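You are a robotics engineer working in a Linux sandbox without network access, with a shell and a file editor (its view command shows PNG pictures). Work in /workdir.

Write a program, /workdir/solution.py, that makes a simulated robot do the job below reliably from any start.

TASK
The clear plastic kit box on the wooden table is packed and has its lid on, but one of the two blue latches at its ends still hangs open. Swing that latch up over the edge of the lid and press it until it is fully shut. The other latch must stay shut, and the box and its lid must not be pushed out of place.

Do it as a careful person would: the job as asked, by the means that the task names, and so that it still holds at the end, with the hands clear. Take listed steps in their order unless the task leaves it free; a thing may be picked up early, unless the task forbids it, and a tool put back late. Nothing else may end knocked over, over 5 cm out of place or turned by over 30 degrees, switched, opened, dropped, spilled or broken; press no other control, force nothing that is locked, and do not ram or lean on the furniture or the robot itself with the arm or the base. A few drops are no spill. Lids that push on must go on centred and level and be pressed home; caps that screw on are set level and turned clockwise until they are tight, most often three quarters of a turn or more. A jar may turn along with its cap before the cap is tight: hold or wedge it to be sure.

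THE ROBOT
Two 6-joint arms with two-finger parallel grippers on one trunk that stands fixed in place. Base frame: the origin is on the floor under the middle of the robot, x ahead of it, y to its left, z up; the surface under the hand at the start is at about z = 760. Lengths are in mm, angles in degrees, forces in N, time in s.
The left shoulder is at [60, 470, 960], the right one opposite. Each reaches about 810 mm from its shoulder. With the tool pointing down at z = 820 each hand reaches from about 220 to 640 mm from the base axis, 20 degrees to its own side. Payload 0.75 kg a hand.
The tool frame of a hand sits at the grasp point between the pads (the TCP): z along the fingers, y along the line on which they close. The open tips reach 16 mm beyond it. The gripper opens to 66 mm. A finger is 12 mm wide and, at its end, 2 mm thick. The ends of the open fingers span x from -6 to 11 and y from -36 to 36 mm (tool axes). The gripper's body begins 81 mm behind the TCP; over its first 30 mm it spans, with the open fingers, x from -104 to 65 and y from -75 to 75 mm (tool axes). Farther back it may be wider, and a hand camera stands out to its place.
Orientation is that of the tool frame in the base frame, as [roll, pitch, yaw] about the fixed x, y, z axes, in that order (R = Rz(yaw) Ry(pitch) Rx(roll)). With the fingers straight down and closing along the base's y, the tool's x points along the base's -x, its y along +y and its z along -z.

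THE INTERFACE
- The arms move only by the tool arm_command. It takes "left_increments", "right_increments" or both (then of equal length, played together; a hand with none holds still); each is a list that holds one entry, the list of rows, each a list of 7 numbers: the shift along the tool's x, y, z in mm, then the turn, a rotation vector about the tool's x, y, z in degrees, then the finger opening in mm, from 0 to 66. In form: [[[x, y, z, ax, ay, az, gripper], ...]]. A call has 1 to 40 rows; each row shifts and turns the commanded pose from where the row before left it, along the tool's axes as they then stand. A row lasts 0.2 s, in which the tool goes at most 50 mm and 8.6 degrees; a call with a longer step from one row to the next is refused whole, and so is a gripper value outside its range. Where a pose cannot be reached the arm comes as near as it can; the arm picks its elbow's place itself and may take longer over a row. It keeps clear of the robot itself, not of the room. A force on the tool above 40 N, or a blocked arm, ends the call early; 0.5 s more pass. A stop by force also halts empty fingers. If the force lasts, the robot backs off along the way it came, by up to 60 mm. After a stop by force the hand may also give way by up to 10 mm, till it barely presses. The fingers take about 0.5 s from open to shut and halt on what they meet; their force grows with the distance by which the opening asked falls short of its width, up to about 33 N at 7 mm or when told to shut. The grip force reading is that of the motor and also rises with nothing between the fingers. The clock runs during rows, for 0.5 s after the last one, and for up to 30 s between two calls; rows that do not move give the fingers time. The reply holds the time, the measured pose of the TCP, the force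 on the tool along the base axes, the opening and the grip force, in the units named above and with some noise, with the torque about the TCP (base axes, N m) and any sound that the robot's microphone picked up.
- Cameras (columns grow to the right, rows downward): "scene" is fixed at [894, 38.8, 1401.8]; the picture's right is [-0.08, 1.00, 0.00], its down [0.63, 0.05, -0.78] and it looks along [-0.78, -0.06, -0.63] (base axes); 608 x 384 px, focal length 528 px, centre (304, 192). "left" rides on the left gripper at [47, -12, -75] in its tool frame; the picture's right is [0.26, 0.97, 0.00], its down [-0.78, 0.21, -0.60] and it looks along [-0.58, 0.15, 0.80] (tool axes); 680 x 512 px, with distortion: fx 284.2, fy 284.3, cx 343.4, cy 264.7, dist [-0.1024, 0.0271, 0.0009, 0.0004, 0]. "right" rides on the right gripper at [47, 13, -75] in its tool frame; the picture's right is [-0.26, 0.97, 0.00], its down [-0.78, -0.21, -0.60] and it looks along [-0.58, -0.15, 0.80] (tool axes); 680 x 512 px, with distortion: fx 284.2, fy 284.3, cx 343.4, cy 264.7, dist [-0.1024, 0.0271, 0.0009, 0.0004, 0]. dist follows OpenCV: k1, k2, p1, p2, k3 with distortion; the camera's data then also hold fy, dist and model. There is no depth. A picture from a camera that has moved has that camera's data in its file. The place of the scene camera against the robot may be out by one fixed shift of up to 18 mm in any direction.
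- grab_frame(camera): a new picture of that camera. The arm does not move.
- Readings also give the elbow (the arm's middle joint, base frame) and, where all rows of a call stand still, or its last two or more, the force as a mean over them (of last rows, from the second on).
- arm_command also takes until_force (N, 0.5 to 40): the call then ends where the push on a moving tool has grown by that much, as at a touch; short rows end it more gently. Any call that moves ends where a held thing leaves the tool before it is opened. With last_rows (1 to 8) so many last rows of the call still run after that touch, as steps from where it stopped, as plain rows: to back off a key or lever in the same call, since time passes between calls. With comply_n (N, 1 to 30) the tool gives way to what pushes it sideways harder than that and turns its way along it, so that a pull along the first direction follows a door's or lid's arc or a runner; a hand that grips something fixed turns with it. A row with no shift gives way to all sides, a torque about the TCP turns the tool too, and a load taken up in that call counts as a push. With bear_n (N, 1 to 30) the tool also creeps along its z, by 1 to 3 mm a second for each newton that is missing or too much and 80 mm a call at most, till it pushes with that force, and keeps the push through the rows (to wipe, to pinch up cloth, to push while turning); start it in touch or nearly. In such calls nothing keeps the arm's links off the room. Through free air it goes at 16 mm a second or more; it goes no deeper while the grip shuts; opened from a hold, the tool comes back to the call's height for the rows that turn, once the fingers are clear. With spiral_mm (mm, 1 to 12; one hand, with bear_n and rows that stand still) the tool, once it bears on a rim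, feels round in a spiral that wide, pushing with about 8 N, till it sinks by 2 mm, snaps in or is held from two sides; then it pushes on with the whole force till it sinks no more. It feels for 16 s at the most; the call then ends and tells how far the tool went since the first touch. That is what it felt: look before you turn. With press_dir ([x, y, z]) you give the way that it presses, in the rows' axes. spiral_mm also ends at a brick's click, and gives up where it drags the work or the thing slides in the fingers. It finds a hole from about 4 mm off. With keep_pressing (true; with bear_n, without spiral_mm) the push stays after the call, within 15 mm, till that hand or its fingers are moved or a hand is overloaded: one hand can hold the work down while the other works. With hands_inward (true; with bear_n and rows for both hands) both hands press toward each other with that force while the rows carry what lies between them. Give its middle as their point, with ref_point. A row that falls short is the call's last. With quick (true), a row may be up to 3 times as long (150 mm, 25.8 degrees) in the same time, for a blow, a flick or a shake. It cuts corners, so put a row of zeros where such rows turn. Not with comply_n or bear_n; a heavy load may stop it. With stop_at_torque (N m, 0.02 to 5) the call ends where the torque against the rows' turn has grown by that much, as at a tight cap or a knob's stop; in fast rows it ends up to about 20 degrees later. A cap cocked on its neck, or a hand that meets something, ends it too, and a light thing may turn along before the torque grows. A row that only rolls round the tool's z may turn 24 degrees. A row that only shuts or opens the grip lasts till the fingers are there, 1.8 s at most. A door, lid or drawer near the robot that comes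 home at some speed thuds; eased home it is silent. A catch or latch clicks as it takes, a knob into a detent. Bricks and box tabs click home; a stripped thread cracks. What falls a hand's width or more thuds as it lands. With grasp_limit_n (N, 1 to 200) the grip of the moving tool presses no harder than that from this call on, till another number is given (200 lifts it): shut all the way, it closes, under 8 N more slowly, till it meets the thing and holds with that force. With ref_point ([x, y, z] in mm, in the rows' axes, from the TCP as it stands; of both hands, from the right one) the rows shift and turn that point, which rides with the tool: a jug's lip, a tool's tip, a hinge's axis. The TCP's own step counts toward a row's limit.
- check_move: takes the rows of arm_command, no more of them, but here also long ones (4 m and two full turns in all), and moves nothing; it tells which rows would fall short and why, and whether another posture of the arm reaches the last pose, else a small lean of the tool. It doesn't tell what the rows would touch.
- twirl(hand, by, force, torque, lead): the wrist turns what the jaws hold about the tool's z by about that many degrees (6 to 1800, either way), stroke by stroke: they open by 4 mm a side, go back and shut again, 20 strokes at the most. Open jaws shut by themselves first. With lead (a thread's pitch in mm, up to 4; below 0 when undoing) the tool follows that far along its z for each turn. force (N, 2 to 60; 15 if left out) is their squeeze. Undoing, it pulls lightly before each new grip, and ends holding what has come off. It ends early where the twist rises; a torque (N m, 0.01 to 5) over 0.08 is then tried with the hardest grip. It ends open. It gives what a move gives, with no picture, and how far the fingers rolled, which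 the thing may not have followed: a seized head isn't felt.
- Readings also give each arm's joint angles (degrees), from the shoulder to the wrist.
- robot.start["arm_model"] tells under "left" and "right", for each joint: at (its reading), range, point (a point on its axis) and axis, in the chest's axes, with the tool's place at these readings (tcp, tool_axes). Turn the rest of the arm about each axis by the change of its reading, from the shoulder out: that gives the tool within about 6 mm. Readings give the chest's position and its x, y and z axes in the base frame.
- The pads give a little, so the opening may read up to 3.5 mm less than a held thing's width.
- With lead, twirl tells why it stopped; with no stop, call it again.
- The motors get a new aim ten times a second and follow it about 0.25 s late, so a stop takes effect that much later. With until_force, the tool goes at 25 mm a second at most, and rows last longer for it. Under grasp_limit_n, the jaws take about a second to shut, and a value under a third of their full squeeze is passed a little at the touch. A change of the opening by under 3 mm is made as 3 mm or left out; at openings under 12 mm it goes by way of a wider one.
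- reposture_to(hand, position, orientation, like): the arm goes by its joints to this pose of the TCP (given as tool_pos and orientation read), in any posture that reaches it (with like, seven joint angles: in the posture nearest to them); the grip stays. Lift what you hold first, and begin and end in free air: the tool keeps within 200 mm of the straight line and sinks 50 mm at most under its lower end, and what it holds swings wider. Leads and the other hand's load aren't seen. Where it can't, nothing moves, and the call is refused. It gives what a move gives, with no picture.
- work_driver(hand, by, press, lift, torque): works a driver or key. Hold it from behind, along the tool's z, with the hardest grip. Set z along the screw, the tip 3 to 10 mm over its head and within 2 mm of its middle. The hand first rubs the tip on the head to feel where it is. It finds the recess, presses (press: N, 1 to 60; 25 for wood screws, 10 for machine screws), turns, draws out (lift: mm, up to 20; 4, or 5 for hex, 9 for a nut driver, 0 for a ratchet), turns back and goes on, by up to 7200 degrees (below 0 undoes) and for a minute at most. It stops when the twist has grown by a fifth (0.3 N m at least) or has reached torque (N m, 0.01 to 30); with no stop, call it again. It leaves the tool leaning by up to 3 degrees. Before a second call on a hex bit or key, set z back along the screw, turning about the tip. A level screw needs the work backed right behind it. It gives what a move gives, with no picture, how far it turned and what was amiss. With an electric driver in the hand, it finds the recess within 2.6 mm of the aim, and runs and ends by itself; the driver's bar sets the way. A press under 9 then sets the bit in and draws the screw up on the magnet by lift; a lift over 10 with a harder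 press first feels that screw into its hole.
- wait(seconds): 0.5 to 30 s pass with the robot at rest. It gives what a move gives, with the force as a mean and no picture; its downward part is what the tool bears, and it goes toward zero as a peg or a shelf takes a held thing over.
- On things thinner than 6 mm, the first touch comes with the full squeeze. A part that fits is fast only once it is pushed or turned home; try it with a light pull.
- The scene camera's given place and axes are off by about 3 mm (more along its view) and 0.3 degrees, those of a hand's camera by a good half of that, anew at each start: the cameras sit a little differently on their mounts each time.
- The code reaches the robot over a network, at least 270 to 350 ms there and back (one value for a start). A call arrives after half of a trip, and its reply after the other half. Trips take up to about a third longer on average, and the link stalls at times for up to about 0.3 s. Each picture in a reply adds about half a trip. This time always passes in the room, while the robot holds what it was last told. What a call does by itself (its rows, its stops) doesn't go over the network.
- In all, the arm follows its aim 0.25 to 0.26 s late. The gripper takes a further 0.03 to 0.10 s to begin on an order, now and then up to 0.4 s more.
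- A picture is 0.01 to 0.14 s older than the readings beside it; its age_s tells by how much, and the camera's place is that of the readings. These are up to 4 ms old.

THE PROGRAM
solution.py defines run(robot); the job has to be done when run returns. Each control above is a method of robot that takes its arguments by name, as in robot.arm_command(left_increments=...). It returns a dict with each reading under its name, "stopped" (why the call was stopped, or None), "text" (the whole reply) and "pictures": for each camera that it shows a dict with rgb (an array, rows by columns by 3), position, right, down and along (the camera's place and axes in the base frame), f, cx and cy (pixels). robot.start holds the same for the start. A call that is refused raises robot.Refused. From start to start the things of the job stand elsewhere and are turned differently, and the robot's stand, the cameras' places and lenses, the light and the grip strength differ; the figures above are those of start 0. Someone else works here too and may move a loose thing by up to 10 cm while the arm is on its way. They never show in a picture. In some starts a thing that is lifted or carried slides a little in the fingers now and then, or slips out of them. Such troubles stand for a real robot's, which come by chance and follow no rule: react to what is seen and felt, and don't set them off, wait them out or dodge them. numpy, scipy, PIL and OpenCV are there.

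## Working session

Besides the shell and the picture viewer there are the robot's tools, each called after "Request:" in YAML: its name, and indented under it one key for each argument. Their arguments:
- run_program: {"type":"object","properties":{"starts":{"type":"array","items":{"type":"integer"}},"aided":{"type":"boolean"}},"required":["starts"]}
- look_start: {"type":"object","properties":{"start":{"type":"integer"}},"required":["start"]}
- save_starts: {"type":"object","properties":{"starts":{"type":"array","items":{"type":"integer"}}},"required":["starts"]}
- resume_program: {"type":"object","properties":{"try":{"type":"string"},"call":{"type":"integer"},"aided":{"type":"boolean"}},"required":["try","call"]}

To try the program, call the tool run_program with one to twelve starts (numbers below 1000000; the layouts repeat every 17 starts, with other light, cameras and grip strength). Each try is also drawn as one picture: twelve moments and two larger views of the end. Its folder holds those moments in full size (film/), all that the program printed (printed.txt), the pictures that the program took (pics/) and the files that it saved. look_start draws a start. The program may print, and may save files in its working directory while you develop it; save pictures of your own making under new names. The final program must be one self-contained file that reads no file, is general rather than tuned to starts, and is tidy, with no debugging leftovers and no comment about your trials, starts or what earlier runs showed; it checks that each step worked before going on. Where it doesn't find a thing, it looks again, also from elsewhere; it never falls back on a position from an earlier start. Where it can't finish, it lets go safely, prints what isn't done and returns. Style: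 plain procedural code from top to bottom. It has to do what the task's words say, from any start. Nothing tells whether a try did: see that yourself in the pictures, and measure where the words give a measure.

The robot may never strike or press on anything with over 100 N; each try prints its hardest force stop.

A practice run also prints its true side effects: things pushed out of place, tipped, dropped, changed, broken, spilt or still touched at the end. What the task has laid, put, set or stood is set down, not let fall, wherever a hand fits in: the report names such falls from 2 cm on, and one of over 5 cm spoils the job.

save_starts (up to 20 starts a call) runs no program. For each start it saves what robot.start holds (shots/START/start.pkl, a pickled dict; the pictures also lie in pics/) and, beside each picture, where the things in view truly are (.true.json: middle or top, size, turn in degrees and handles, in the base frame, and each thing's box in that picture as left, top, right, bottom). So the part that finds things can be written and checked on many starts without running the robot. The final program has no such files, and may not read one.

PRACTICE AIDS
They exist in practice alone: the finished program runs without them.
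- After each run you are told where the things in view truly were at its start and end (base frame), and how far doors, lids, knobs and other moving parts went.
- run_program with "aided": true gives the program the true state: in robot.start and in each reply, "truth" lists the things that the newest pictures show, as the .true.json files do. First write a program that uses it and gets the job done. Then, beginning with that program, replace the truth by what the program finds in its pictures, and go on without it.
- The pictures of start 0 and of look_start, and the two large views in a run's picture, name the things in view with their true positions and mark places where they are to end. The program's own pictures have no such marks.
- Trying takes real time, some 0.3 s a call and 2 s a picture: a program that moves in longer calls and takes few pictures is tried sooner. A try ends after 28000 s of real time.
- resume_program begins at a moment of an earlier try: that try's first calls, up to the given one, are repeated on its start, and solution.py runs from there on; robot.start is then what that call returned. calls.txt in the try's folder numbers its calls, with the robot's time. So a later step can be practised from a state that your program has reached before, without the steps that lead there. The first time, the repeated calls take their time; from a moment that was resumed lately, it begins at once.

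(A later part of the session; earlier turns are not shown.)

View /workdir/pics/z.png

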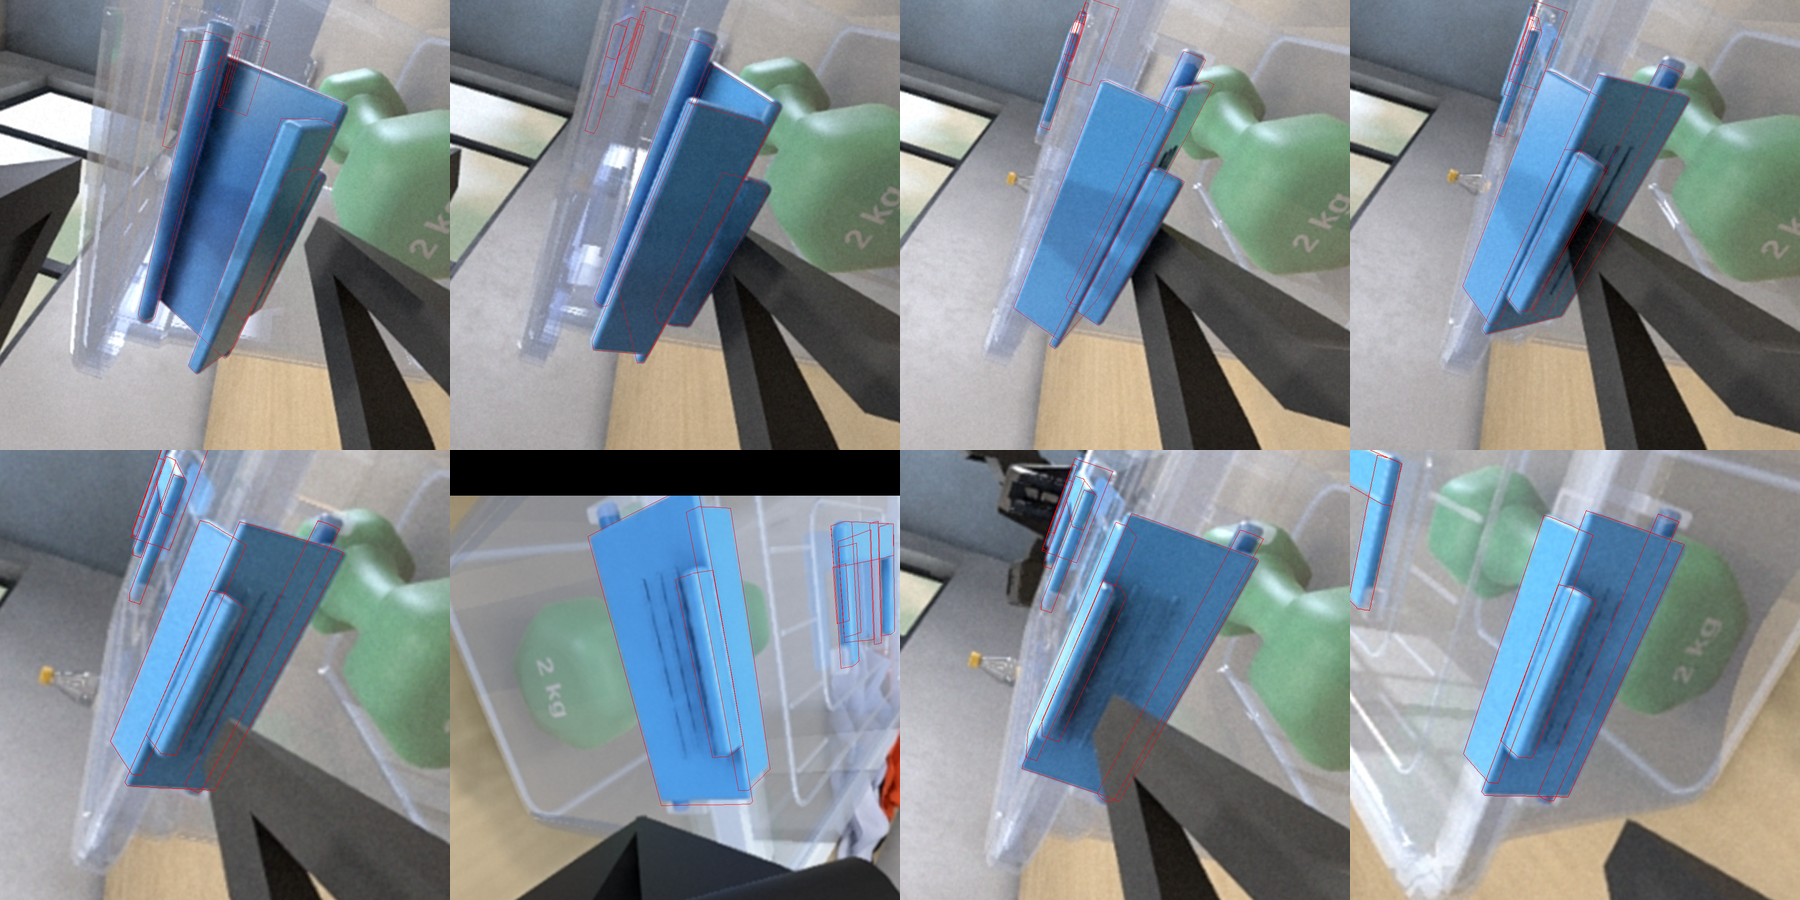

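```bash
cd /workdir && ls -la . dev runs && cat dev/core.py
```

```text
.:
total 52
drwxr-xr-x  7 agent agent  4096 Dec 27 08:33 .
drwxr-xr-x 22 root  root   4096 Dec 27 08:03 ..
drwxr-xr-x  2 agent agent  4096 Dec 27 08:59 dev
drwxr-xr-x  2 agent agent  4096 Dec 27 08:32 pics
drwxr-xr-x  8 agent agent  4096 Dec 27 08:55 runs
drwxr-xr-x 19 agent agent  4096 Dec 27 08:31 shots
-rw-r--r--  1 agent agent 17069 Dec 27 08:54 solution.py
drwxr-xr-x  3 agent agent  4096 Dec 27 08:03 start0
-rw-r--r--  1 agent agent   554 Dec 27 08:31 summ.py

dev:
total 100
drwxr-xr-x 2 agent agent  4096 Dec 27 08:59 .
drwxr-xr-x 7 agent agent  4096 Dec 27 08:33 ..
-rw-r--r-- 1 agent agent   650 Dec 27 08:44 a3.py
-rw-r--r-- 1 agent agent   822 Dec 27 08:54 a4.py
-rw-r--r-- 1 agent agent   653 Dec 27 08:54 a5.py
-rw-r--r-- 1 agent agent   958 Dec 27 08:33 base.py
-rw-r--r-- 1 agent agent 13096 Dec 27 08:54 core.py
-rw-r--r-- 1 agent agent  1275 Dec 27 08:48 dbg.py
-rw-r--r-- 1 agent agent  1328 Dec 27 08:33 e1.py
-rw-r--r-- 1 agent agent  3087 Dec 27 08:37 e2.py
-rw-r--r-- 1 agent agent  1264 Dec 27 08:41 e3.py
-rw-r--r-- 1 agent agent  1552 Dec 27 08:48 e4.py
-rw-r--r-- 1 agent agent  2698 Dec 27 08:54 e5.py
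-rw-r--r-- 1 agent agent   479 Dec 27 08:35 f1.py
-rw-r--r-- 1 agent agent  2971 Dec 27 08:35 f2.py
-rw-r--r-- 1 agent agent   725 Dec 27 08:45 f3.py
-rw-r--r-- 1 agent agent  4255 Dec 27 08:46 f4.py
-rw-r--r-- 1 agent agent  3912 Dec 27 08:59 f5.py
-rw-r--r-- 1 agent agent  3183 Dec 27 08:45 fitlib.py
-rw-r--r-- 1 agent agent   796 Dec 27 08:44 kin.py
-rw-r--r-- 1 agent agent   453 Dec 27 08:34 mont.py

runs:
total 32
drwxr-xr-x 8 agent agent 4096 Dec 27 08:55 .
drwxr-xr-x 7 agent agent 4096 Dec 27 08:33 ..
drwxr-xr-x 4 agent agent 4096 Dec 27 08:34 002_start4
drwxr-xr-x 4 agent agent 4096 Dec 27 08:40 003_start4
drwxr-xr-x 4 agent agent 4096 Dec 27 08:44 004_start14
drwxr-xr-x 4 agent agent 4096 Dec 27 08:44 004_start3
drwxr-xr-x 4 agent agent 4096 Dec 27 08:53 005_start4
drwxr-xr-x 4 agent agent 4096 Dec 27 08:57 006_start4
import numpy as np
import cv2
from scipy.spatial.transform import Rotation

# ---------------------------------------------------------------- geometry
# Box frame: origin in the middle of the open latch's pin, x along the pin,
# y outward from the box's end, z up. A latch angle of 0 is shut.
PIN_TO_PIN = 332.0
PIN_HEIGHT = 898.0
HANGING = 148.0
JOINTS = [0, 1, 3, 4, 5, 6]
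FRICTION_MIDDLE = np.array([-0.1, -0.68, 0.0, 0.0, 0.15, -0.4])
FRICTION_HALF = np.array([0.17, 1.3, 0.48, 0.2, 0.22, 0.28])
STIFFNESS = np.array([2.8, 3.0, 2.8, 1.5, 1.5, 1.5])


def turn(vector):
    return Rotation.from_rotvec(vector, degrees=True).as_matrix()


def turn_vector(matrix):
    return Rotation.from_matrix(matrix).as_rotvec(degrees=True)


def block(xs, ys, zs):
    return np.array([[x, y, z] for x in xs for y in ys for z in zs], float)


def latch_parts(angle):
    """Pin, plate, hook and thumb tab of a latch, each as the corners of a convex body."""
    ring = np.radians(np.arange(0, 360, 30))
    pin = np.array([[x, 2.8 * np.cos(a), 2.8 * np.sin(a)] for x in (-42, 42) for a in ring])
    parts = [pin, block((-37.8, 37.8), (4.5, 6.5), (0, 29.5)), block((-34, 34), (-9.4, 6.5), (26.9, 30.2)),
             block((-21.3, 21.3), (4.5, 14.5), (25, 29.6))]
    swing = turn([-angle, 0, 0])
    return [part @ swing.T for part in parts]


def lid_parts(side):
    """The carry handle, lying toward the given side, and the shut latch at the far end."""
    y, z = -PIN_TO_PIN / 2, (26.4, 31.4)
    handle = [block((-31, -17), (y - 54, y + 54), z), block((-31, 23), (y - 54, y - 42.5), z),
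              block((-31, 23), (y + 42.5, y + 54), z)]
    far = [part * [1, -1, 1] - [0, PIN_TO_PIN, 0] for part in latch_parts(0)[1:]]
    return [part * [side, 1, 1] for part in handle] + far


# ---------------------------------------------------------------- seeing
def lens(pic):
    matrix = np.array([[pic["f"], 0, pic["cx"]], [0, pic.get("fy", pic["f"]), pic["cy"]], [0, 0, 1.0]])
    return matrix, np.array(pic.get("dist", np.zeros(5)), float)


def rays(pic, pixels):
    return cv2.undistortPoints(np.asarray(pixels, float).reshape(-1, 1, 2), *lens(pic)).reshape(-1, 2)


def pixels(pic, flat):
    return cv2.projectPoints(np.c_[flat, np.ones(len(flat))], np.zeros(3), np.zeros(3), *lens(pic))[0].reshape(-1, 2)


def camera_axes(pic):
    return Rotation.from_matrix(np.c_[pic["right"], pic["down"], pic["along"]]).as_matrix()


def blueness(rgb):
    smooth = cv2.GaussianBlur(rgb.astype(np.float32), (0, 0), 0.8)
    cool = 0.3 * smooth[..., 1] + 0.7 * smooth[..., 2]
    return (cool - smooth[..., 0]) / (cool + smooth[..., 0] + 20)


def analyse(pic):
    pic = dict(pic)
    rgb = pic["rgb"]
    blue = blueness(rgb)
    bright = cv2.GaussianBlur(rgb, (0, 0), 1).max(2)
    dark = ((bright < 90) & (blue < 0.1)) | (bright < 50)
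    blue[dark] = 0
    hidden = cv2.dilate(cv2.morphologyEx(dark.astype(np.uint8), cv2.MORPH_OPEN, np.ones((5, 5), np.uint8)), np.ones((9, 9), np.uint8))
    hidden[:3] = hidden[-3:] = hidden[:, :3] = hidden[:, -3:] = 1
    fine = cv2.resize(blue, None, fx=3, fy=3, interpolation=cv2.INTER_LINEAR)
    contours = cv2.findContours((fine > 0.2).astype(np.uint8), cv2.RETR_EXTERNAL, cv2.CHAIN_APPROX_NONE)[0]
    edge = np.concatenate([c[::4, 0] for c in contours if len(c) > 60] + [np.zeros((1, 2), int)])
    edge = edge[hidden[edge[:, 1] // 3, edge[:, 0] // 3] == 0]
    pic.update(blue=blue, hidden=hidden > 0, axes=camera_axes(pic),
               edge=rays(pic, (edge + 0.5) / 3 - 0.5) if len(edge) else np.zeros((0, 2)))
    return pic


def flatten(pic, box, points):
    seen = (points @ box["axes"].T + box["pin"] - pic["position"]) @ pic["axes"]
    return seen[:, :2] / np.maximum(seen[:, 2:], 5.0)


def hull(flat):
    return flat[cv2.convexHull((flat * 1000).astype(np.float32), returnPoints=False)[:, 0]]


def outside(points, flat):
    """Signed distance of picture points from the convex hull of flat."""
    corners = hull(flat)
    sides = np.roll(corners, -1, 0) - corners
    normals = np.c_[sides[:, 1], -sides[:, 0]] / (np.linalg.norm(sides, axis=1)[:, None] + 1e-12)
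    return (points @ normals.T - (corners * normals).sum(1)).max(1)


def model(box, whole):
    return latch_parts(box["angle"]) + (lid_parts(box["side"]) if whole else [])


def misfit(pic, box, points, whole):
    return np.min([outside(points, flatten(pic, box, part)) for part in model(box, whole)], 0) * pic["f"]


def trusted_edge(pic, box):
    """Outline points, less those at the pin's brackets and at a face that looks down at the table."""
    points = pic["edge"]
    keep = np.ones(len(points), bool)
    for xs in ((38.5, 44), (-44, -38.5)):
        keep &= outside(points, flatten(pic, box, block(xs, (-4, 4), (-4, 4)))) > 0
    swing = turn([-box["angle"], 0, 0])
    face = block((-38, 38), (-9.4, 14.5), (30.2,)) @ swing.T
    view = (pic["position"] - box["pin"]) @ box["axes"] - face.mean(0)
    if box["angle"] > 90 and view @ swing[:, 2] > -0.05 * np.linalg.norm(view):
        keep &= outside(points, flatten(pic, box, face)) * pic["f"] > 2.5
    return points[keep]


def nudged(box, change):
    return dict(box, pin=box["pin"] + box["axes"] @ change[:3], axes=box["axes"] @ turn(change[3:6]),
                angle=box["angle"] + change[6])


def fit(pic, box, mm, degrees, swing, whole, reaches=(30, 15, 8, 4)):
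    """Lay the model on the blue outline; mm, degrees and swing tell how unsure the guess is."""
    spread = np.array([mm] * 3 + [degrees] * 3 + [swing], float)
    change = np.zeros(7)
    for reach in reaches:
        points = trusted_edge(pic, nudged(box, change)) if reach < 20 else pic["edge"]
        points = points[np.abs(misfit(pic, nudged(box, change), points, whole)) < reach]
        if len(points) < 20:
            break
        for _ in range(6):
            errors = misfit(pic, nudged(box, change), points, whole)
            slopes = np.array([misfit(pic, nudged(box, change + step), points, whole) - errors
                               for step in 0.05 * np.eye(7)]).T / 0.05
            weights = 0.1 / ((reach / 5) ** 2 + errors ** 2)
            step = -np.linalg.solve(slopes.T @ (weights[:, None] * slopes) + np.diag(spread ** -2),
                                    slopes.T @ (weights * errors) + change / spread ** 2)
            change += step
            if np.abs(step).max() < 0.05:
                break
    return nudged(box, change)


def silhouette(pic, box, parts):
    mask = np.zeros(pic["blue"].shape, np.uint8)
    for part in parts:
        corners = hull(flatten(pic, box, part))
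        if np.abs(corners).max() < 2.5:
            rim = np.linspace(corners, np.roll(corners, -1, 0), 4, endpoint=False, axis=1).reshape(-1, 2)
            cv2.fillPoly(mask, [np.round(pixels(pic, rim) * 8).astype(np.int32)], 1, shift=3)
    return mask


def overlap(pic, box, parts):
    """How well those parts agree with the blue in the picture, from 0 to 1."""
    mask = silhouette(pic, box, parts)
    near = (cv2.dilate(mask, np.ones((11, 11), np.uint8)) > 0) & ~pic["hidden"]
    mask, blue = (mask > 0) & near, (pic["blue"] > 0.18) & near
    return (mask & blue).sum() / max((mask | blue).sum(), 60)


# ---------------------------------------------------------------- moving
def read_pose(reply, hand):
    axes = Rotation.from_euler("xyz", reply[hand + "_orientation"], degrees=True).as_matrix()
    return np.array(reply[hand + "_tool_pos"], float), axes


def new_arm(robot, hand, reply):
    return dict(robot=robot, hand=hand, reply=reply, command=read_pose(reply, hand), grip=66.0,
                model=robot.start["arm_model"][hand], chest=np.array(robot.start["chest position"], float),
                middle=FRICTION_MIDDLE * ([1] * 6 if hand == "left" else [1, 1, 1, -1, 1, 1]), lead=np.zeros(6))


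def kinematics(arm, joints):
    """Tool pose and Jacobian (per degree) at the given joint angles."""
    chain = arm["model"]
    rotation, shift, hinges = np.eye(3), arm["chest"], []
    for angle, i in zip(joints, JOINTS):
        axis, point = np.array(chain["axis"][i]), np.array(chain["point"][i])
        hinges.append((rotation @ axis, rotation @ point + shift))
        swing = turn(axis / np.linalg.norm(axis) * (angle - chain["at"][i]))
        shift = shift + rotation @ (point - swing @ point)
        rotation = rotation @ swing
    position = rotation @ chain["tcp"] + shift
    jacobian = np.array([np.r_[np.radians(np.cross(axis, position - point)), axis] for axis, point in hinges]).T
    return position, rotation @ Rotation.from_matrix(np.transpose(chain["tool_axes"])).as_matrix(), jacobian


def joints_for(arm, pose, joints):
    for _ in range(8):
        position, axes, jacobian = kinematics(arm, joints)
        error = np.r_[pose[0] - position, turn_vector(pose[1] @ axes.T)]
        joints = joints + np.linalg.solve(jacobian.T @ jacobian + 1e-3 * np.eye(6), jacobian.T @ error)
    return joints


def joints_now(arm):
    read = np.array(arm["reply"][arm["hand"] + "_joint angles"])[JOINTS]
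    return joints_for(arm, read_pose(arm["reply"], arm["hand"]), read)


def between(start, end, mm, degrees):
    """Poses on the straight way from start to end, with steps no longer than mm and degrees."""
    shift, twist = end[0] - start[0], turn_vector(start[1].T @ end[1])
    count = int(max(1, np.ceil(np.linalg.norm(shift) / mm), np.ceil(np.linalg.norm(twist) / degrees)))
    return [(start[0] + shift * k / count, start[1] @ turn(twist * k / count)) for k in range(1, count + 1)]


def send(arm, poses, **options):
    """Command these poses one after the other; False if the arm was stopped or fell short."""
    rows = []
    for pose in poses:
        for position, axes in between(arm["command"], pose, 45, 8):
            shift = arm["command"][1].T @ (position - arm["command"][0])
            rows.append([*map(float, shift), *map(float, turn_vector(arm["command"][1].T @ axes)), arm["grip"]])
            arm["command"] = (position, axes)
    for first in range(0, len(rows), 40):
        reply = arm["robot"].arm_command(**{arm["hand"] + "_increments": [rows[first:first + 40]]}, **options)
        arm["reply"] = reply
        debug_reply(arm)
        if reply["stopped"] or "short" in reply["text"]:
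            arm["command"] = read_pose(reply, arm["hand"])
            return False
    return True


def follow(arm, waypoints, mm=25.0, **options):
    """Move through tool poses, leading each joint by as much as its friction holds it back."""
    pose, joints = read_pose(arm["reply"], arm["hand"]), joints_now(arm)
    commands = []
    for waypoint in waypoints:
        for pose in between(pose, waypoint, mm, 6):
            before, joints = joints, joints_for(arm, pose, joints)
            moving = np.abs(joints - before) > 0.02
            arm["lead"] = np.where(moving, np.sign(joints - before), arm["lead"])
            offset = kinematics(arm, joints)[2] @ (arm["middle"] + arm["lead"] * FRICTION_HALF)
            commands.append((pose[0] + offset[:3], turn(offset[3:]) @ pose[1]))
    arm["goal"] = joints
    return send(arm, commands + commands[-1:], **options)


def go(arm, pose, mm=25.0, within=1.5):
    """Move to a pose through free air and correct what is left of the error."""
    for _ in range(4):
        if not follow(arm, [pose], mm):
            return False
        error = arm["goal"] - joints_now(arm)
        arm["middle"] = arm["middle"] + np.clip(0.6 * error, -0.3, 0.3)
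        if np.linalg.norm(pose[0] - read_pose(arm["reply"], arm["hand"])[0]) < within:
            break
        mm = min(mm, 5.0)
    return True


def tip_offset(arm):
    """The end of the lower finger's pad, in the tool frame."""
    return np.array([0, arm["grip"] / 2 * (1 if arm["hand"] == "left" else -1), 16.0])


def tool_pose(arm, box, tip, tilt):
    """Tool pose with the lower fingertip at tip (box frame), facing the box's end and tilted down by tilt."""
    z = np.array([0, -np.cos(np.radians(tilt)), -np.sin(np.radians(tilt))])
    x = np.array([-1.0 if arm["hand"] == "left" else 1.0, 0, 0])
    axes = box["axes"] @ np.c_[x, np.cross(z, x), z]
    return box["pin"] + box["axes"] @ tip - axes @ tip_offset(arm), axes


def tip_place(arm, box):
    position, axes = read_pose(arm["reply"], arm["hand"])
    return (position + axes @ tip_offset(arm) - box["pin"]) @ box["axes"]


def picture(robot, camera):
    reply = robot.grab_frame(camera=camera)
    debug_picture(camera, reply)
    return analyse(reply["pictures"][camera])


def far_end(box):
    return dict(box, pin=box["pin"] - PIN_TO_PIN * box["axes"][:, 1], axes=box["axes"] @ turn([0, 0, 180]))


def pushing(arm, pose, force):
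    """The command under which the fingertip rests at pose and pushes with force (N, base axes)."""
    jacobian = kinematics(arm, joints_for(arm, pose, joints_now(arm)))[2]
    torque = np.degrees(jacobian[:3].T @ force) / 1000 + jacobian[3:].T @ np.cross(pose[1] @ tip_offset(arm), force) / 1000
    offset = jacobian @ (arm["middle"] + torque / STIFFNESS)
    return pose[0] + offset[:3], turn(offset[3:]) @ pose[1]
```

```bash
cd /workdir && cat dev/dbg.py dev/e5.py dev/fitlib.py dev/mont.py summ.py
```

```text
import pickle
LOG=[];TR={}
np.set_printoptions(linewidth=200,suppress=True,precision=1)
def debug_reply(arm):
    r=arm['reply'];LOG.append(('move',arm['hand'],arm['command'],r))
    extra=[l for l in r['text'].split('\n') if not l.startswith(('left','right','chest','t:','stops so'))]
    if extra: print('   >>',extra)
def debug_picture(cam,r):
    LOG.append(('pic',cam,r))
    for t in r.get('truth',[]): TR[t['name']]=t
def report(tag,arm,box,pic=None):
    t=TR.get('table box left latch',{});r=arm['reply'];h=arm['hand']
    LOG.append(('box',tag,box))
    q=joints_now(arm);e=joints_for(arm,arm['command'],q)-q-arm['middle']
    print(tag.ljust(7),'tip',tip_place(arm,box),'pin',box['pin'],turn_vector(box['axes']),'ang %.0f'%box['angle'],'ov %.2f'%overlap(pic,box,latch_parts(box['angle'])) if pic else '','| true',t.get('now'),t.get('pivot'),'F',np.round(r[h+'_contact_force']),'e',e[:3])
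def save(): pickle.dump(LOG,open('log.pkl','wb'))
def align(pic,box):
    n,lab,st,ce=cv2.connectedComponentsWithStats((pic['blue']>.25).astype(np.uint8))
    mid=latch_parts(box['angle'])[1].mean(0)
    q=(box['pin']+box['axes']@mid-pic['position'])@pic['axes'];k=1+np.argmax(st[1:,4]);w=np.r_[rays(pic,ce[k])[0],1]
    return dict(box,pin=box['pin']+pic['axes']@(w*q[2]-q))
def run(robot):
  try:
    r=robot.start;debug_picture('start',r)
    box=dict(pin=np.array(TR['table box left latch']['pivot']),axes=np.eye(3),angle=148.,side=1)
    box2=dict(box)
    arm=new_arm(robot,'left',r);oth=new_arm(robot,'right',r)
    def look(tag,mm,deg,sw,whole,al=False):
        nonlocal box
        pic=picture(robot,'left')
        if al: box=align(pic,box)
        box=fit(pic,box,mm,deg,sw,whole,(30,15,8,4) if al or sw>5 else (12,8,4));report(tag,arm,box,pic)
    T=-10
    oth['grip']=0.
    go(oth,tool_pose(oth,far_end(box2),[30,0,120],60),within=8)
    go(oth,tool_pose(oth,far_end(box2),[-30,70,50],30),within=5)
    pic=picture(robot,'right');box2=fit(pic,box2,20,4,1,True,(50,30,15,8,4));report('R',oth,far_end(box2));print(overlap(pic,box2,lid_parts(1)))
    go(oth,tool_pose(oth,far_end(box2),[-30,50,20],30),within=5)
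    pic=picture(robot,'right');box2=fit(pic,box2,10,2,1,True,(30,15,8,4));report('R',oth,far_end(box2));print(overlap(pic,box2,lid_parts(1)))
    go(oth,tool_pose(oth,far_end(box2),[0,45,-45],30),within=3)
    go(arm,tool_pose(arm,box,[20,70,50],T),within=5);look('b',20,3,1,True,True)
    go(arm,tool_pose(arm,box,[0,40,-41],T));look('c',5,.3,1,False)
    go(arm,tool_pose(arm,box,[0,-6,-39],T),5);look('e',5,.3,1,False)
    follow(arm,[tool_pose(arm,box,[0,o,u],T) for o,u in [(-5,-32),(-2,-29),(2,-27),(6,-24),(10,-20),(13,-15),(15,-8),(16,0),(16,8),(16,15),(15,19)]],2)
    pic=picture(robot,'left');report('up',arm,box,pic)
    go(oth,tool_pose(oth,far_end(box2),[0,0,-45],30),10,within=2)
    for o in range(-2,-30,-2):
        follow(oth,[tool_pose(oth,far_end(box2),[0,o,-45],30)],2);report('R%d'%o,oth,far_end(box2))
        if tip_place(oth,far_end(box2))[1]-o>2.5: break
    picture(robot,'right');picture(robot,'scene')
    hold=read_pose(oth['reply'],'right');out=box['axes'][:,1]
    for F in range(4,34,2):
        send(oth,[pushing(oth,hold,out*max(F-4,3))]*2)
        o=tip_place(arm,box)[1]
        send(arm,[pushing(arm,tool_pose(arm,box,[0,o,21],T),-out*F)]*2)
        oth['reply']=arm['reply']
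        pic=picture(robot,'left');report('F%d'%F,arm,box,pic);print('       R',tip_place(oth,far_end(box2)),np.round(arm['reply']['right_contact_force']))
        if TR['table box left latch']['now']<1: break
    for F in (F/2,F/4,0):
        send(arm,[pushing(arm,read_pose(arm['reply'],'left'),-out*F)]*2)
        send(oth,[pushing(oth,hold,out*F)]*2)
    arm['reply']=oth['reply']
    go(arm,tool_pose(arm,box,[0,45,20],T),10,5);box['angle']=0;look('back',5,1,20,True)
    go(oth,tool_pose(oth,far_end(box2),[0,45,-45],30),10,within=5)
    go(arm,tool_pose(arm,box,[10,70,50],25),within=5);look('a',10,3,10,True)
  finally: save()
import numpy as np, cv2, json, pickle
from scipy.spatial.transform import Rotation as Rot
from scipy.optimize import least_squares
def blueness(rgb):
    f=cv2.GaussianBlur(rgb.astype(np.float32),(0,0),0.7)
    return (f[...,2]-f[...,0])/(f[...,2]+f[...,0]+30)
def Kof(c): return np.array([[c['f'],0,c['cx']],[0,c.get('fy',c['f']),c['cy']],[0,0,1.]])
def Dof(c): return np.array(c.get('dist',np.zeros(5)),float)
def Cof(c):
    return Rot.from_matrix(np.c_[c['right'],c['down'],c['along']]).as_matrix(),np.array(c['position'],float)
def undist(px,c):
    return cv2.undistortPointsIter(np.asarray(px,float).reshape(-1,1,2),Kof(c),Dof(c),None,None,(3,30,1e-9)).reshape(-1,2)
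def proj(Pc,c):
    return cv2.projectPoints(np.asarray(Pc,float),np.zeros(3),np.zeros(3),Kof(c),Dof(c))[0].reshape(-1,2)
def block(a,o,u): return np.array([[x,y,z] for x in a for y in o for z in u],float)
def sd(pts,V):
    h=V[cv2.convexHull(V.astype(np.float32)*1000,returnPoints=False)[:,0]]
    e=np.roll(h,-1,0)-h; n=np.c_[e[:,1],-e[:,0]]/(np.linalg.norm(e,axis=1)[:,None]+1e-12)
    return (pts@n.T-(h*n).sum(1)).max(1)
def latch(s,ang):
    t=np.linspace(0,2*np.pi,12,endpoint=False)
    pin=np.array([[x,s['r']*np.cos(a),s['r']*np.sin(a)] for x in(-s['pl'],s['pl']) for a in t])
    P=[pin,block((-s['w'],s['w']),(s['o0'],s['o1']),(s['u0'],s['u1'])),
       block((-s['hw'],s['hw']),(s['ho'],s['o1']),(s['hu0'],s['hu1'])),
       block((-s['tw'],s['tw']),(s['o0'],s['to']),(s['tu0'],s['tu1']))]
    R=Rot.from_euler('x',-ang,degrees=True).as_matrix()
    return [p@R.T for p in P]
def handle(s):
    u=(s['gu0'],s['gu1']);L=s['gl'];b=s['gb']
    return [block((s['ga0'],s['ga1']),(-166-L,-166+L),u),block((s['ga0'],s['ga2']),(-166-L,-166-L+b),u),block((s['ga0'],s['ga2']),(-166+L-b,-166+L),u)]
def far(s): return [p*[-1,-1,1]+[0,-332,0] for p in latch(s,0)]
S0=dict(r=3,pl=41,w=37,o0=3,o1=5.5,u0=0,u1=28,hw=34,ho=-8,hu0=25.5,hu1=28,tw=22,to=12,tu0=25,tu1=27,gu0=26,gu1=32,gl=55,gb=10,ga0=-30,ga1=-18,ga2=24)
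def draw(rgb,parts,c,k=4):
    im=cv2.resize(rgb,None,fx=k,fy=k,interpolation=cv2.INTER_CUBIC)
    for p in parts:
        if (p[:,2]<5).any(): continue
        V=p[:,:2]/p[:,2:];h=V[cv2.convexHull(V.astype(np.float32)*1000,returnPoints=False)[:,0]]
        q=np.concatenate([np.linspace(a,b,6) for a,b in zip(h,np.roll(h,-1,0))])
        cv2.polylines(im,[np.round((proj(np.c_[q,np.ones(len(q))],c)+.5)*k-.5).astype(np.int32)],True,(255,0,0),1)
    return im
def edge_points(rgb,thr=0.2):
    b=blueness(rgb); k=3
    B=cv2.resize(b,None,fx=k,fy=k,interpolation=cv2.INTER_LINEAR)
    cs,_=cv2.findContours((B>thr).astype(np.uint8),cv2.RETR_LIST,cv2.CHAIN_APPROX_NONE)
    P=np.concatenate([c[::4,0] for c in cs if len(c)>60]);P=(P+.5)/k-.5
    dark=cv2.dilate(((cv2.GaussianBlur(rgb,(0,0),1).max(2)<90)&(b<.08)).astype(np.uint8),np.ones((7,7),np.uint8))
    I=np.round(P).astype(int).clip(0,[rgb.shape[1]-1,rgb.shape[0]-1])
    ok=(dark[I[:,1],I[:,0]]==0)&(I.min(1)>2)&(I[:,0]<rgb.shape[1]-3)&(I[:,1]<rgb.shape[0]-3)
    return P[ok]
def blueness(rgb):
    f=cv2.GaussianBlur(rgb.astype(np.float32),(0,0),0.8)
    cool=0.3*f[...,1]+0.7*f[...,2]
    return (cool-f[...,0])/(cool+f[...,0]+20)
import sys
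from PIL import Image,ImageDraw
out,cols,w=sys.argv[1],int(sys.argv[2]),int(sys.argv[3]);fs=sys.argv[4:]
ims=[Image.open(f).convert('RGB') for f in fs]
ims=[i.resize((w,int(i.height*w/i.width)),Image.LANCZOS) for i in ims];h=max(i.height for i in ims)
W=Image.new('RGB',(cols*w,h*((len(ims)+cols-1)//cols)))
for k,i in enumerate(ims):
    ImageDraw.Draw(i).text((3,3),fs[k][-28:],fill=(255,255,0));W.paste(i,(k%cols*w,k//cols*h))
W.save(out)
import json,pickle,sys,glob
for s in map(int,sys.argv[1:]):
    T={}
    for c in ['scene','left','right']:
        for t in json.load(open(f'shots/{s}/pics/000_{c}.true.json'))['things']:
            T[t['name']]=t
    d=pickle.load(open(f'shots/{s}/start.pkl','rb'))
    print('==',s,d['left_tool_pos'],d['right_tool_pos'],d['chest position'],d['scene']['position'] if 'scene' in d else d['pictures']['scene']['position'])
    for n,t in T.items():
        print('   ',n,{k:v for k,v in t.items() if k not in('name','box','moves','shut_open','tilt')})
```

```bash
cd /workdir && python3 dev/mont.py /tmp/sc.png 4 456 $(for s in 0 1 2 3 4 5 6 7 8 9 10 11 12 13 14 15; do echo shots/$s/pics/000_scene.png; done) && python3 summ.py 0 1 2 && ls runs/006_start4 runs/006_start4/pics && cat runs/006_start4/printed.txt | cut -c1-220; nproc; free -g
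```

```text
== 0 [339.8, 98.8, 1028.7] [263.6, -120.8, 1069.7] [0.0, 0.1, 960.3] [ 894.    38.8 1401.8]
    table box left latch {'centre': [520.0, -27.0, 879.0], 'handles': [[520.0, -28.0, 871.0]], 'axis': [-1.0, 0.0, 0.0], 'pivot': [520.0, -34.0, 898.0], 'now': 148.0}
    table box carry handle {'centre': [507.0, -200.0, 927.0], 'handles': [[496.0, -200.0, 927.0]], 'axis': [0.0, 1.0, 0.0], 'pivot': [540.0, -200.0, 927.0], 'now': -0.0}
    box lid {'centre': [520.0, -200.0, 916.0], 'size': [336.0, 212.0, 13.0], 'yaw': -90.0, 'foot_top_z': [910.0, 923.0]}
    storage box {'centre': [520.0, -200.0, 840.0], 'size': [326.0, 202.0, 160.0], 'yaw': -90.0, 'foot_top_z': [760.0, 920.0]}
    hand weight {'centre': [520.0, -200.0, 798.0], 'size': [224.0, 79.0, 68.0], 'yaw': -90.0, 'foot_top_z': [764.0, 832.0]}
    table box right latch {'centre': [520.0, -370.0, 918.0], 'handles': [[520.0, -375.0, 924.0]], 'axis': [1.0, 0.0, 0.0], 'pivot': [520.0, -366.0, 898.0], 'now': -0.0}
== 1 [263.4, 122.3, 1073.9] [327.4, -134.8, 1051.1] [0.0, -0.0, 960.0] [ 800.1  216.9 1395.5]
    table box left latch {'centre': [470.0, -27.0, 879.0], 'handles': [[470.0, -28.0, 871.0]], 'axis': [-1.0, 0.0, 0.0], 'pivot': [470.0, -34.0, 898.0], 'now': 148.0}
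    table box carry handle {'centre': [457.0, -200.0, 927.0], 'handles': [[446.0, -200.0, 927.0]], 'axis': [0.0, 1.0, 0.0], 'pivot': [490.0, -200.0, 927.0], 'now': -0.0}
    box lid {'centre': [470.0, -200.0, 916.0], 'size': [336.0, 212.0, 13.0], 'yaw': -90.0, 'foot_top_z': [910.0, 923.0]}
    storage box {'centre': [470.0, -200.0, 840.0], 'size': [326.0, 202.0, 160.0], 'yaw': -90.0, 'foot_top_z': [760.0, 920.0]}
    hand weight {'centre': [470.0, -200.0, 798.0], 'size': [224.0, 79.0, 68.0], 'yaw': -90.0, 'foot_top_z': [764.0, 832.0]}
    table box right latch {'centre': [470.0, -370.0, 918.0], 'handles': [[470.0, -375.0, 924.0]], 'axis': [1.0, 0.0, 0.0], 'pivot': [470.0, -366.0, 898.0], 'now': -0.0}
== 2 [339.9, 99.8, 1029.0] [260.3, -128.5, 1099.3] [-0.1, -0.1, 960.0] [ 837.6  189.4 1355.3]
    table box left latch {'centre': [470.0, -27.0, 879.0], 'handles': [[470.0, -28.0, 871.0]], 'axis': [-1.0, 0.0, 0.0], 'pivot': [470.0, -34.0, 898.0], 'now': 148.0}
    table box carry handle {'centre': [457.0, -200.0, 927.0], 'handles': [[446.0, -200.0, 927.0]], 'axis': [0.0, 1.0, 0.0], 'pivot': [490.0, -200.0, 927.0], 'now': -0.0}
    box lid {'centre': [470.0, -200.0, 916.0], 'size': [336.0, 212.0, 13.0], 'yaw': -90.0, 'foot_top_z': [910.0, 923.0]}
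    storage box {'centre': [470.0, -200.0, 840.0], 'size': [326.0, 202.0, 160.0], 'yaw': -90.0, 'foot_top_z': [760.0, 920.0]}
    table box right latch {'centre': [470.0, -370.0, 918.0], 'handles': [[470.0, -375.0, 924.0]], 'axis': [1.0, 0.0, 0.0], 'pivot': [470.0, -366.0, 898.0], 'now': -0.0}
    hand weight {'centre': [470.0, -200.0, 798.0], 'size': [224.0, 79.0, 68.0], 'yaw': -90.0, 'foot_top_z': [764.0, 832.0]}
runs/006_start4:
calls.txt
film
film.png
log.pkl
pics
printed.txt
solution.py

runs/006_start4/pics:
000_left.json
000_left.png
000_right.json
000_right.png
000_scene.json
000_scene.png
004_right.json
004_right.png
006_right.json
006_right.png
011_left.json
011_left.png
016_left.json
016_left.png
021_left.json
021_left.png
025_left.json
025_left.png
042_right.json
042_right.png
044_scene.json
044_scene.png
047_left.json
047_left.png
051_left.json
051_left.png
054_left.json
054_left.png
058_left.json
058_left.png
061_left.json
061_left.png
065_left.json
065_left.png
074_left.json
074_left.png
078_left.json
078_left.png
R       tip [-15.2  55.8  32. ] pin [ 488.9 -329.   916.6] [ -3.5  -0.9 177.7] ang 148  | true 148.0 [470.0, 16.0, 898.0] F [-14.   5.   1.] e [-0.1  1.2 -0.4]
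0.8531541620007466
R       tip [-28.   46.1  23.7] pin [ 489.3 -329.1  914.3] [ -4.4  -4.7 176.4] ang 148  | true 148.0 [470.0, 16.0, 898.0] F [ 2. -2.  5.] e [0.1 1.3 0.3]
0.8805962088891289
b       tip [19.3 72.  56.2] pin [476.5  14.9 889.8] [-0.1 -3.2  1.3] ang 147 ov 0.98 | true 148.0 [470.0, 16.0, 898.0] F [-13.   6.   5.] e [ 0.2  1.2 -0.5]
c       tip [  6.2  41.2 -42.8] pin [471.4  13.1 891.7] [-0.  -3.4  1.3] ang 147 ov 0.80 | true 148.0 [470.0, 16.0, 898.0] F [-12.   5.   9.] e [-0.2  1.2 -0.3]
e       tip [  0.6  -5.7 -40.1] pin [470.8  12.8 893. ] [ 0.  -3.2  1.4] ang 146 ov 0.90 | true 148.0 [470.0, 16.0, 898.0] F [  8.  -6. -10.] e [ 0.2 -1.3  0.4]
up      tip [ 0.7 17.1 13.7] pin [470.8  12.8 893. ] [ 0.  -3.2  1.4] ang 146 ov 0.29 | true 23.5 [470.0, 16.0, 898.0] F [ 15.  -6. -14.] e [ 0.4 -1.6  0.1]
R-2     tip [  1.6  -1.4 -46.6] pin [ 489.3 -329.1  914.3] [ -4.4  -4.7 176.4] ang 148  | true 23.5 [470.0, 16.0, 898.0] F [ 2. -2.  6.] e [0.3 1.1 0.3]
R-4     tip [ -1.3  -2.9 -41.4] pin [ 489.3 -329.1  914.3] [ -4.4  -4.7 176.4] ang 148  | true 23.5 [470.0, 16.0, 898.0] F [ 4. -1. -8.] e [ 0.4 -0.9 -0.3]
R-6     tip [  3.1  -6.7 -46.4] pin [ 489.3 -329.1  914.3] [ -4.4  -4.7 176.4] ang 148  | true 23.5 [470.0, 16.0, 898.0] F [ 0. -2.  6.] e [0.1 1.3 0.2]
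R-8     tip [  1.2  -8.  -46.7] pin [ 489.3 -329.1  914.3] [ -4.4  -4.7 176.4] ang 148  | true 23.5 [470.0, 16.0, 898.0] F [-13.   1.   5.] e [ 0.2  1.  -0.5]
R-10    tip [ -0.5  -9.9 -41.8] pin [ 489.3 -329.1  914.3] [ -4.4  -4.7 176.4] ang 148  | true 23.5 [470.0, 16.0, 898.0] F [ 6. -2. -8.] e [ 0.2 -0.9 -0.5]
R-12    tip [  3.  -12.1 -46.9] pin [ 489.3 -329.1  914.3] [ -4.4  -4.7 176.4] ang 148  | true 23.5 [470.0, 16.0, 898.0] F [ 2. -2.  5.] e [0.2 1.2 0.2]
R-14    tip [  0.3 -13.8 -42.2] pin [ 489.3 -329.1  914.3] [ -4.4  -4.7 176.4] ang 148  | true 23.5 [470.0, 16.0, 898.0] F [-0. -2. -9.] e [ 0.2 -0.8 -0.6]
R-16    tip [ -0.  -15.1 -45.2] pin [ 489.3 -329.1  914.3] [ -4.4  -4.7 176.4] ang 148  | true 23.5 [470.0, 16.0, 898.0] F [-8. -1.  6.] e [ 0.3  1.3 -0.5]
R-18    tip [  0.1 -15.6 -45.7] pin [ 489.3 -329.1  914.3] [ -4.4  -4.7 176.4] ang 148  | true 23.5 [470.0, 16.0, 898.0] F [-12.  -4.   3.] e [ 0.5  1.2 -0.4]
R-20    tip [ -0.4 -15.6 -45.4] pin [ 489.3 -329.1  914.3] [ -4.4  -4.7 176.4] ang 148  | true 23.5 [470.0, 16.0, 898.0] F [  6.  -6. -12.] e [ 0.7 -1.3 -0.5]
F4      tip [-0.2 17.  17.5] pin [470.8  12.8 893. ] [ 0.  -3.2  1.4] ang 146 ov 0.28 | true 21.4 [470.0, 15.0, 898.0] F [ 2.  2. -4.] e [ 0.5 -0.1 -0.4]
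       R [  1.3 -16.1 -46.5] [10. -2. -5.]
F6      tip [-0.3 16.9 17.5] pin [470.8  12.8 893. ] [ 0.  -3.2  1.4] ang 146 ov 0.28 | true 21.1 [469.0, 15.0, 898.0] F [ 1.  6. -6.] e [ 0.8 -0.1 -0.5]
       R [  1.7 -15.8 -46.4] [ 8. -2. -5.]
F8      tip [-0.6 16.8 17.8] pin [470.8  12.8 893. ] [ 0.  -3.2  1.4] ang 146 ov 0.28 | true 20.1 [469.0, 15.0, 898.0] F [ 0.  7. -5.] e [ 1.1 -0.1 -0.6]
       R [  2.4 -15.8 -45.9] [-4.  0. -4.]
F10     tip [-0.8 15.9 18.5] pin [470.8  12.8 893. ] [ 0.  -3.2  1.4] ang 146 ov 0.27 | true 17.5 [469.0, 15.0, 898.0] F [-2. 10. -4.] e [ 1.3 -0.1 -0.6]
       R [  2.5 -15.7 -45.9] [ 5. -6. -3.]
F12     tip [-0.9 15.6 18.7] pin [470.8  12.8 893. ] [ 0.  -3.2  1.4] ang 146 ov 0.27 | true 16.5 [469.0, 15.0, 898.0] F [-3. 12. -4.] e [ 1.6 -0.  -0.8]
       R [  2.6 -15.8 -45.9] [10. -9. -4.]
   >> ['heard: click']
F14     tip [-4.9 10.6 20.3] pin [470.8  12.8 893. ] [ 0.  -3.2  1.4] ang 146 ov 0.25 | true -0.0 [468.0, 16.0, 898.0] F [-10.  14.  -1.] e [ 1.3 -0.  -0.5]
       R [  3.2 -16.7 -45.9] [ 7. -9. -4.]
back    tip [-2.4 40.  26.2] pin [472.6  18.1 890.6] [ 0.6 -3.3  1.9] ang -9 ov 0.92 | true -0.0 [468.0, 16.0, 898.0] F [ 14.  -7. -10.] e [-0.2 -1.1  0.3]
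a       tip [ 8.1 64.6 45.6] pin [473.8  25.  896.5] [ 1.1 -3.3  0.1] ang -2 ov 0.94 | true -0.0 [468.0, 16.0, 898.0] F [ 1.  0. -8.] e [ 0.2 -1.2 -0.6]
2
               total        used        free      shared  buff/cache   available
Mem:               3           0           3           0           0           3
Swap:              0           0           0
```

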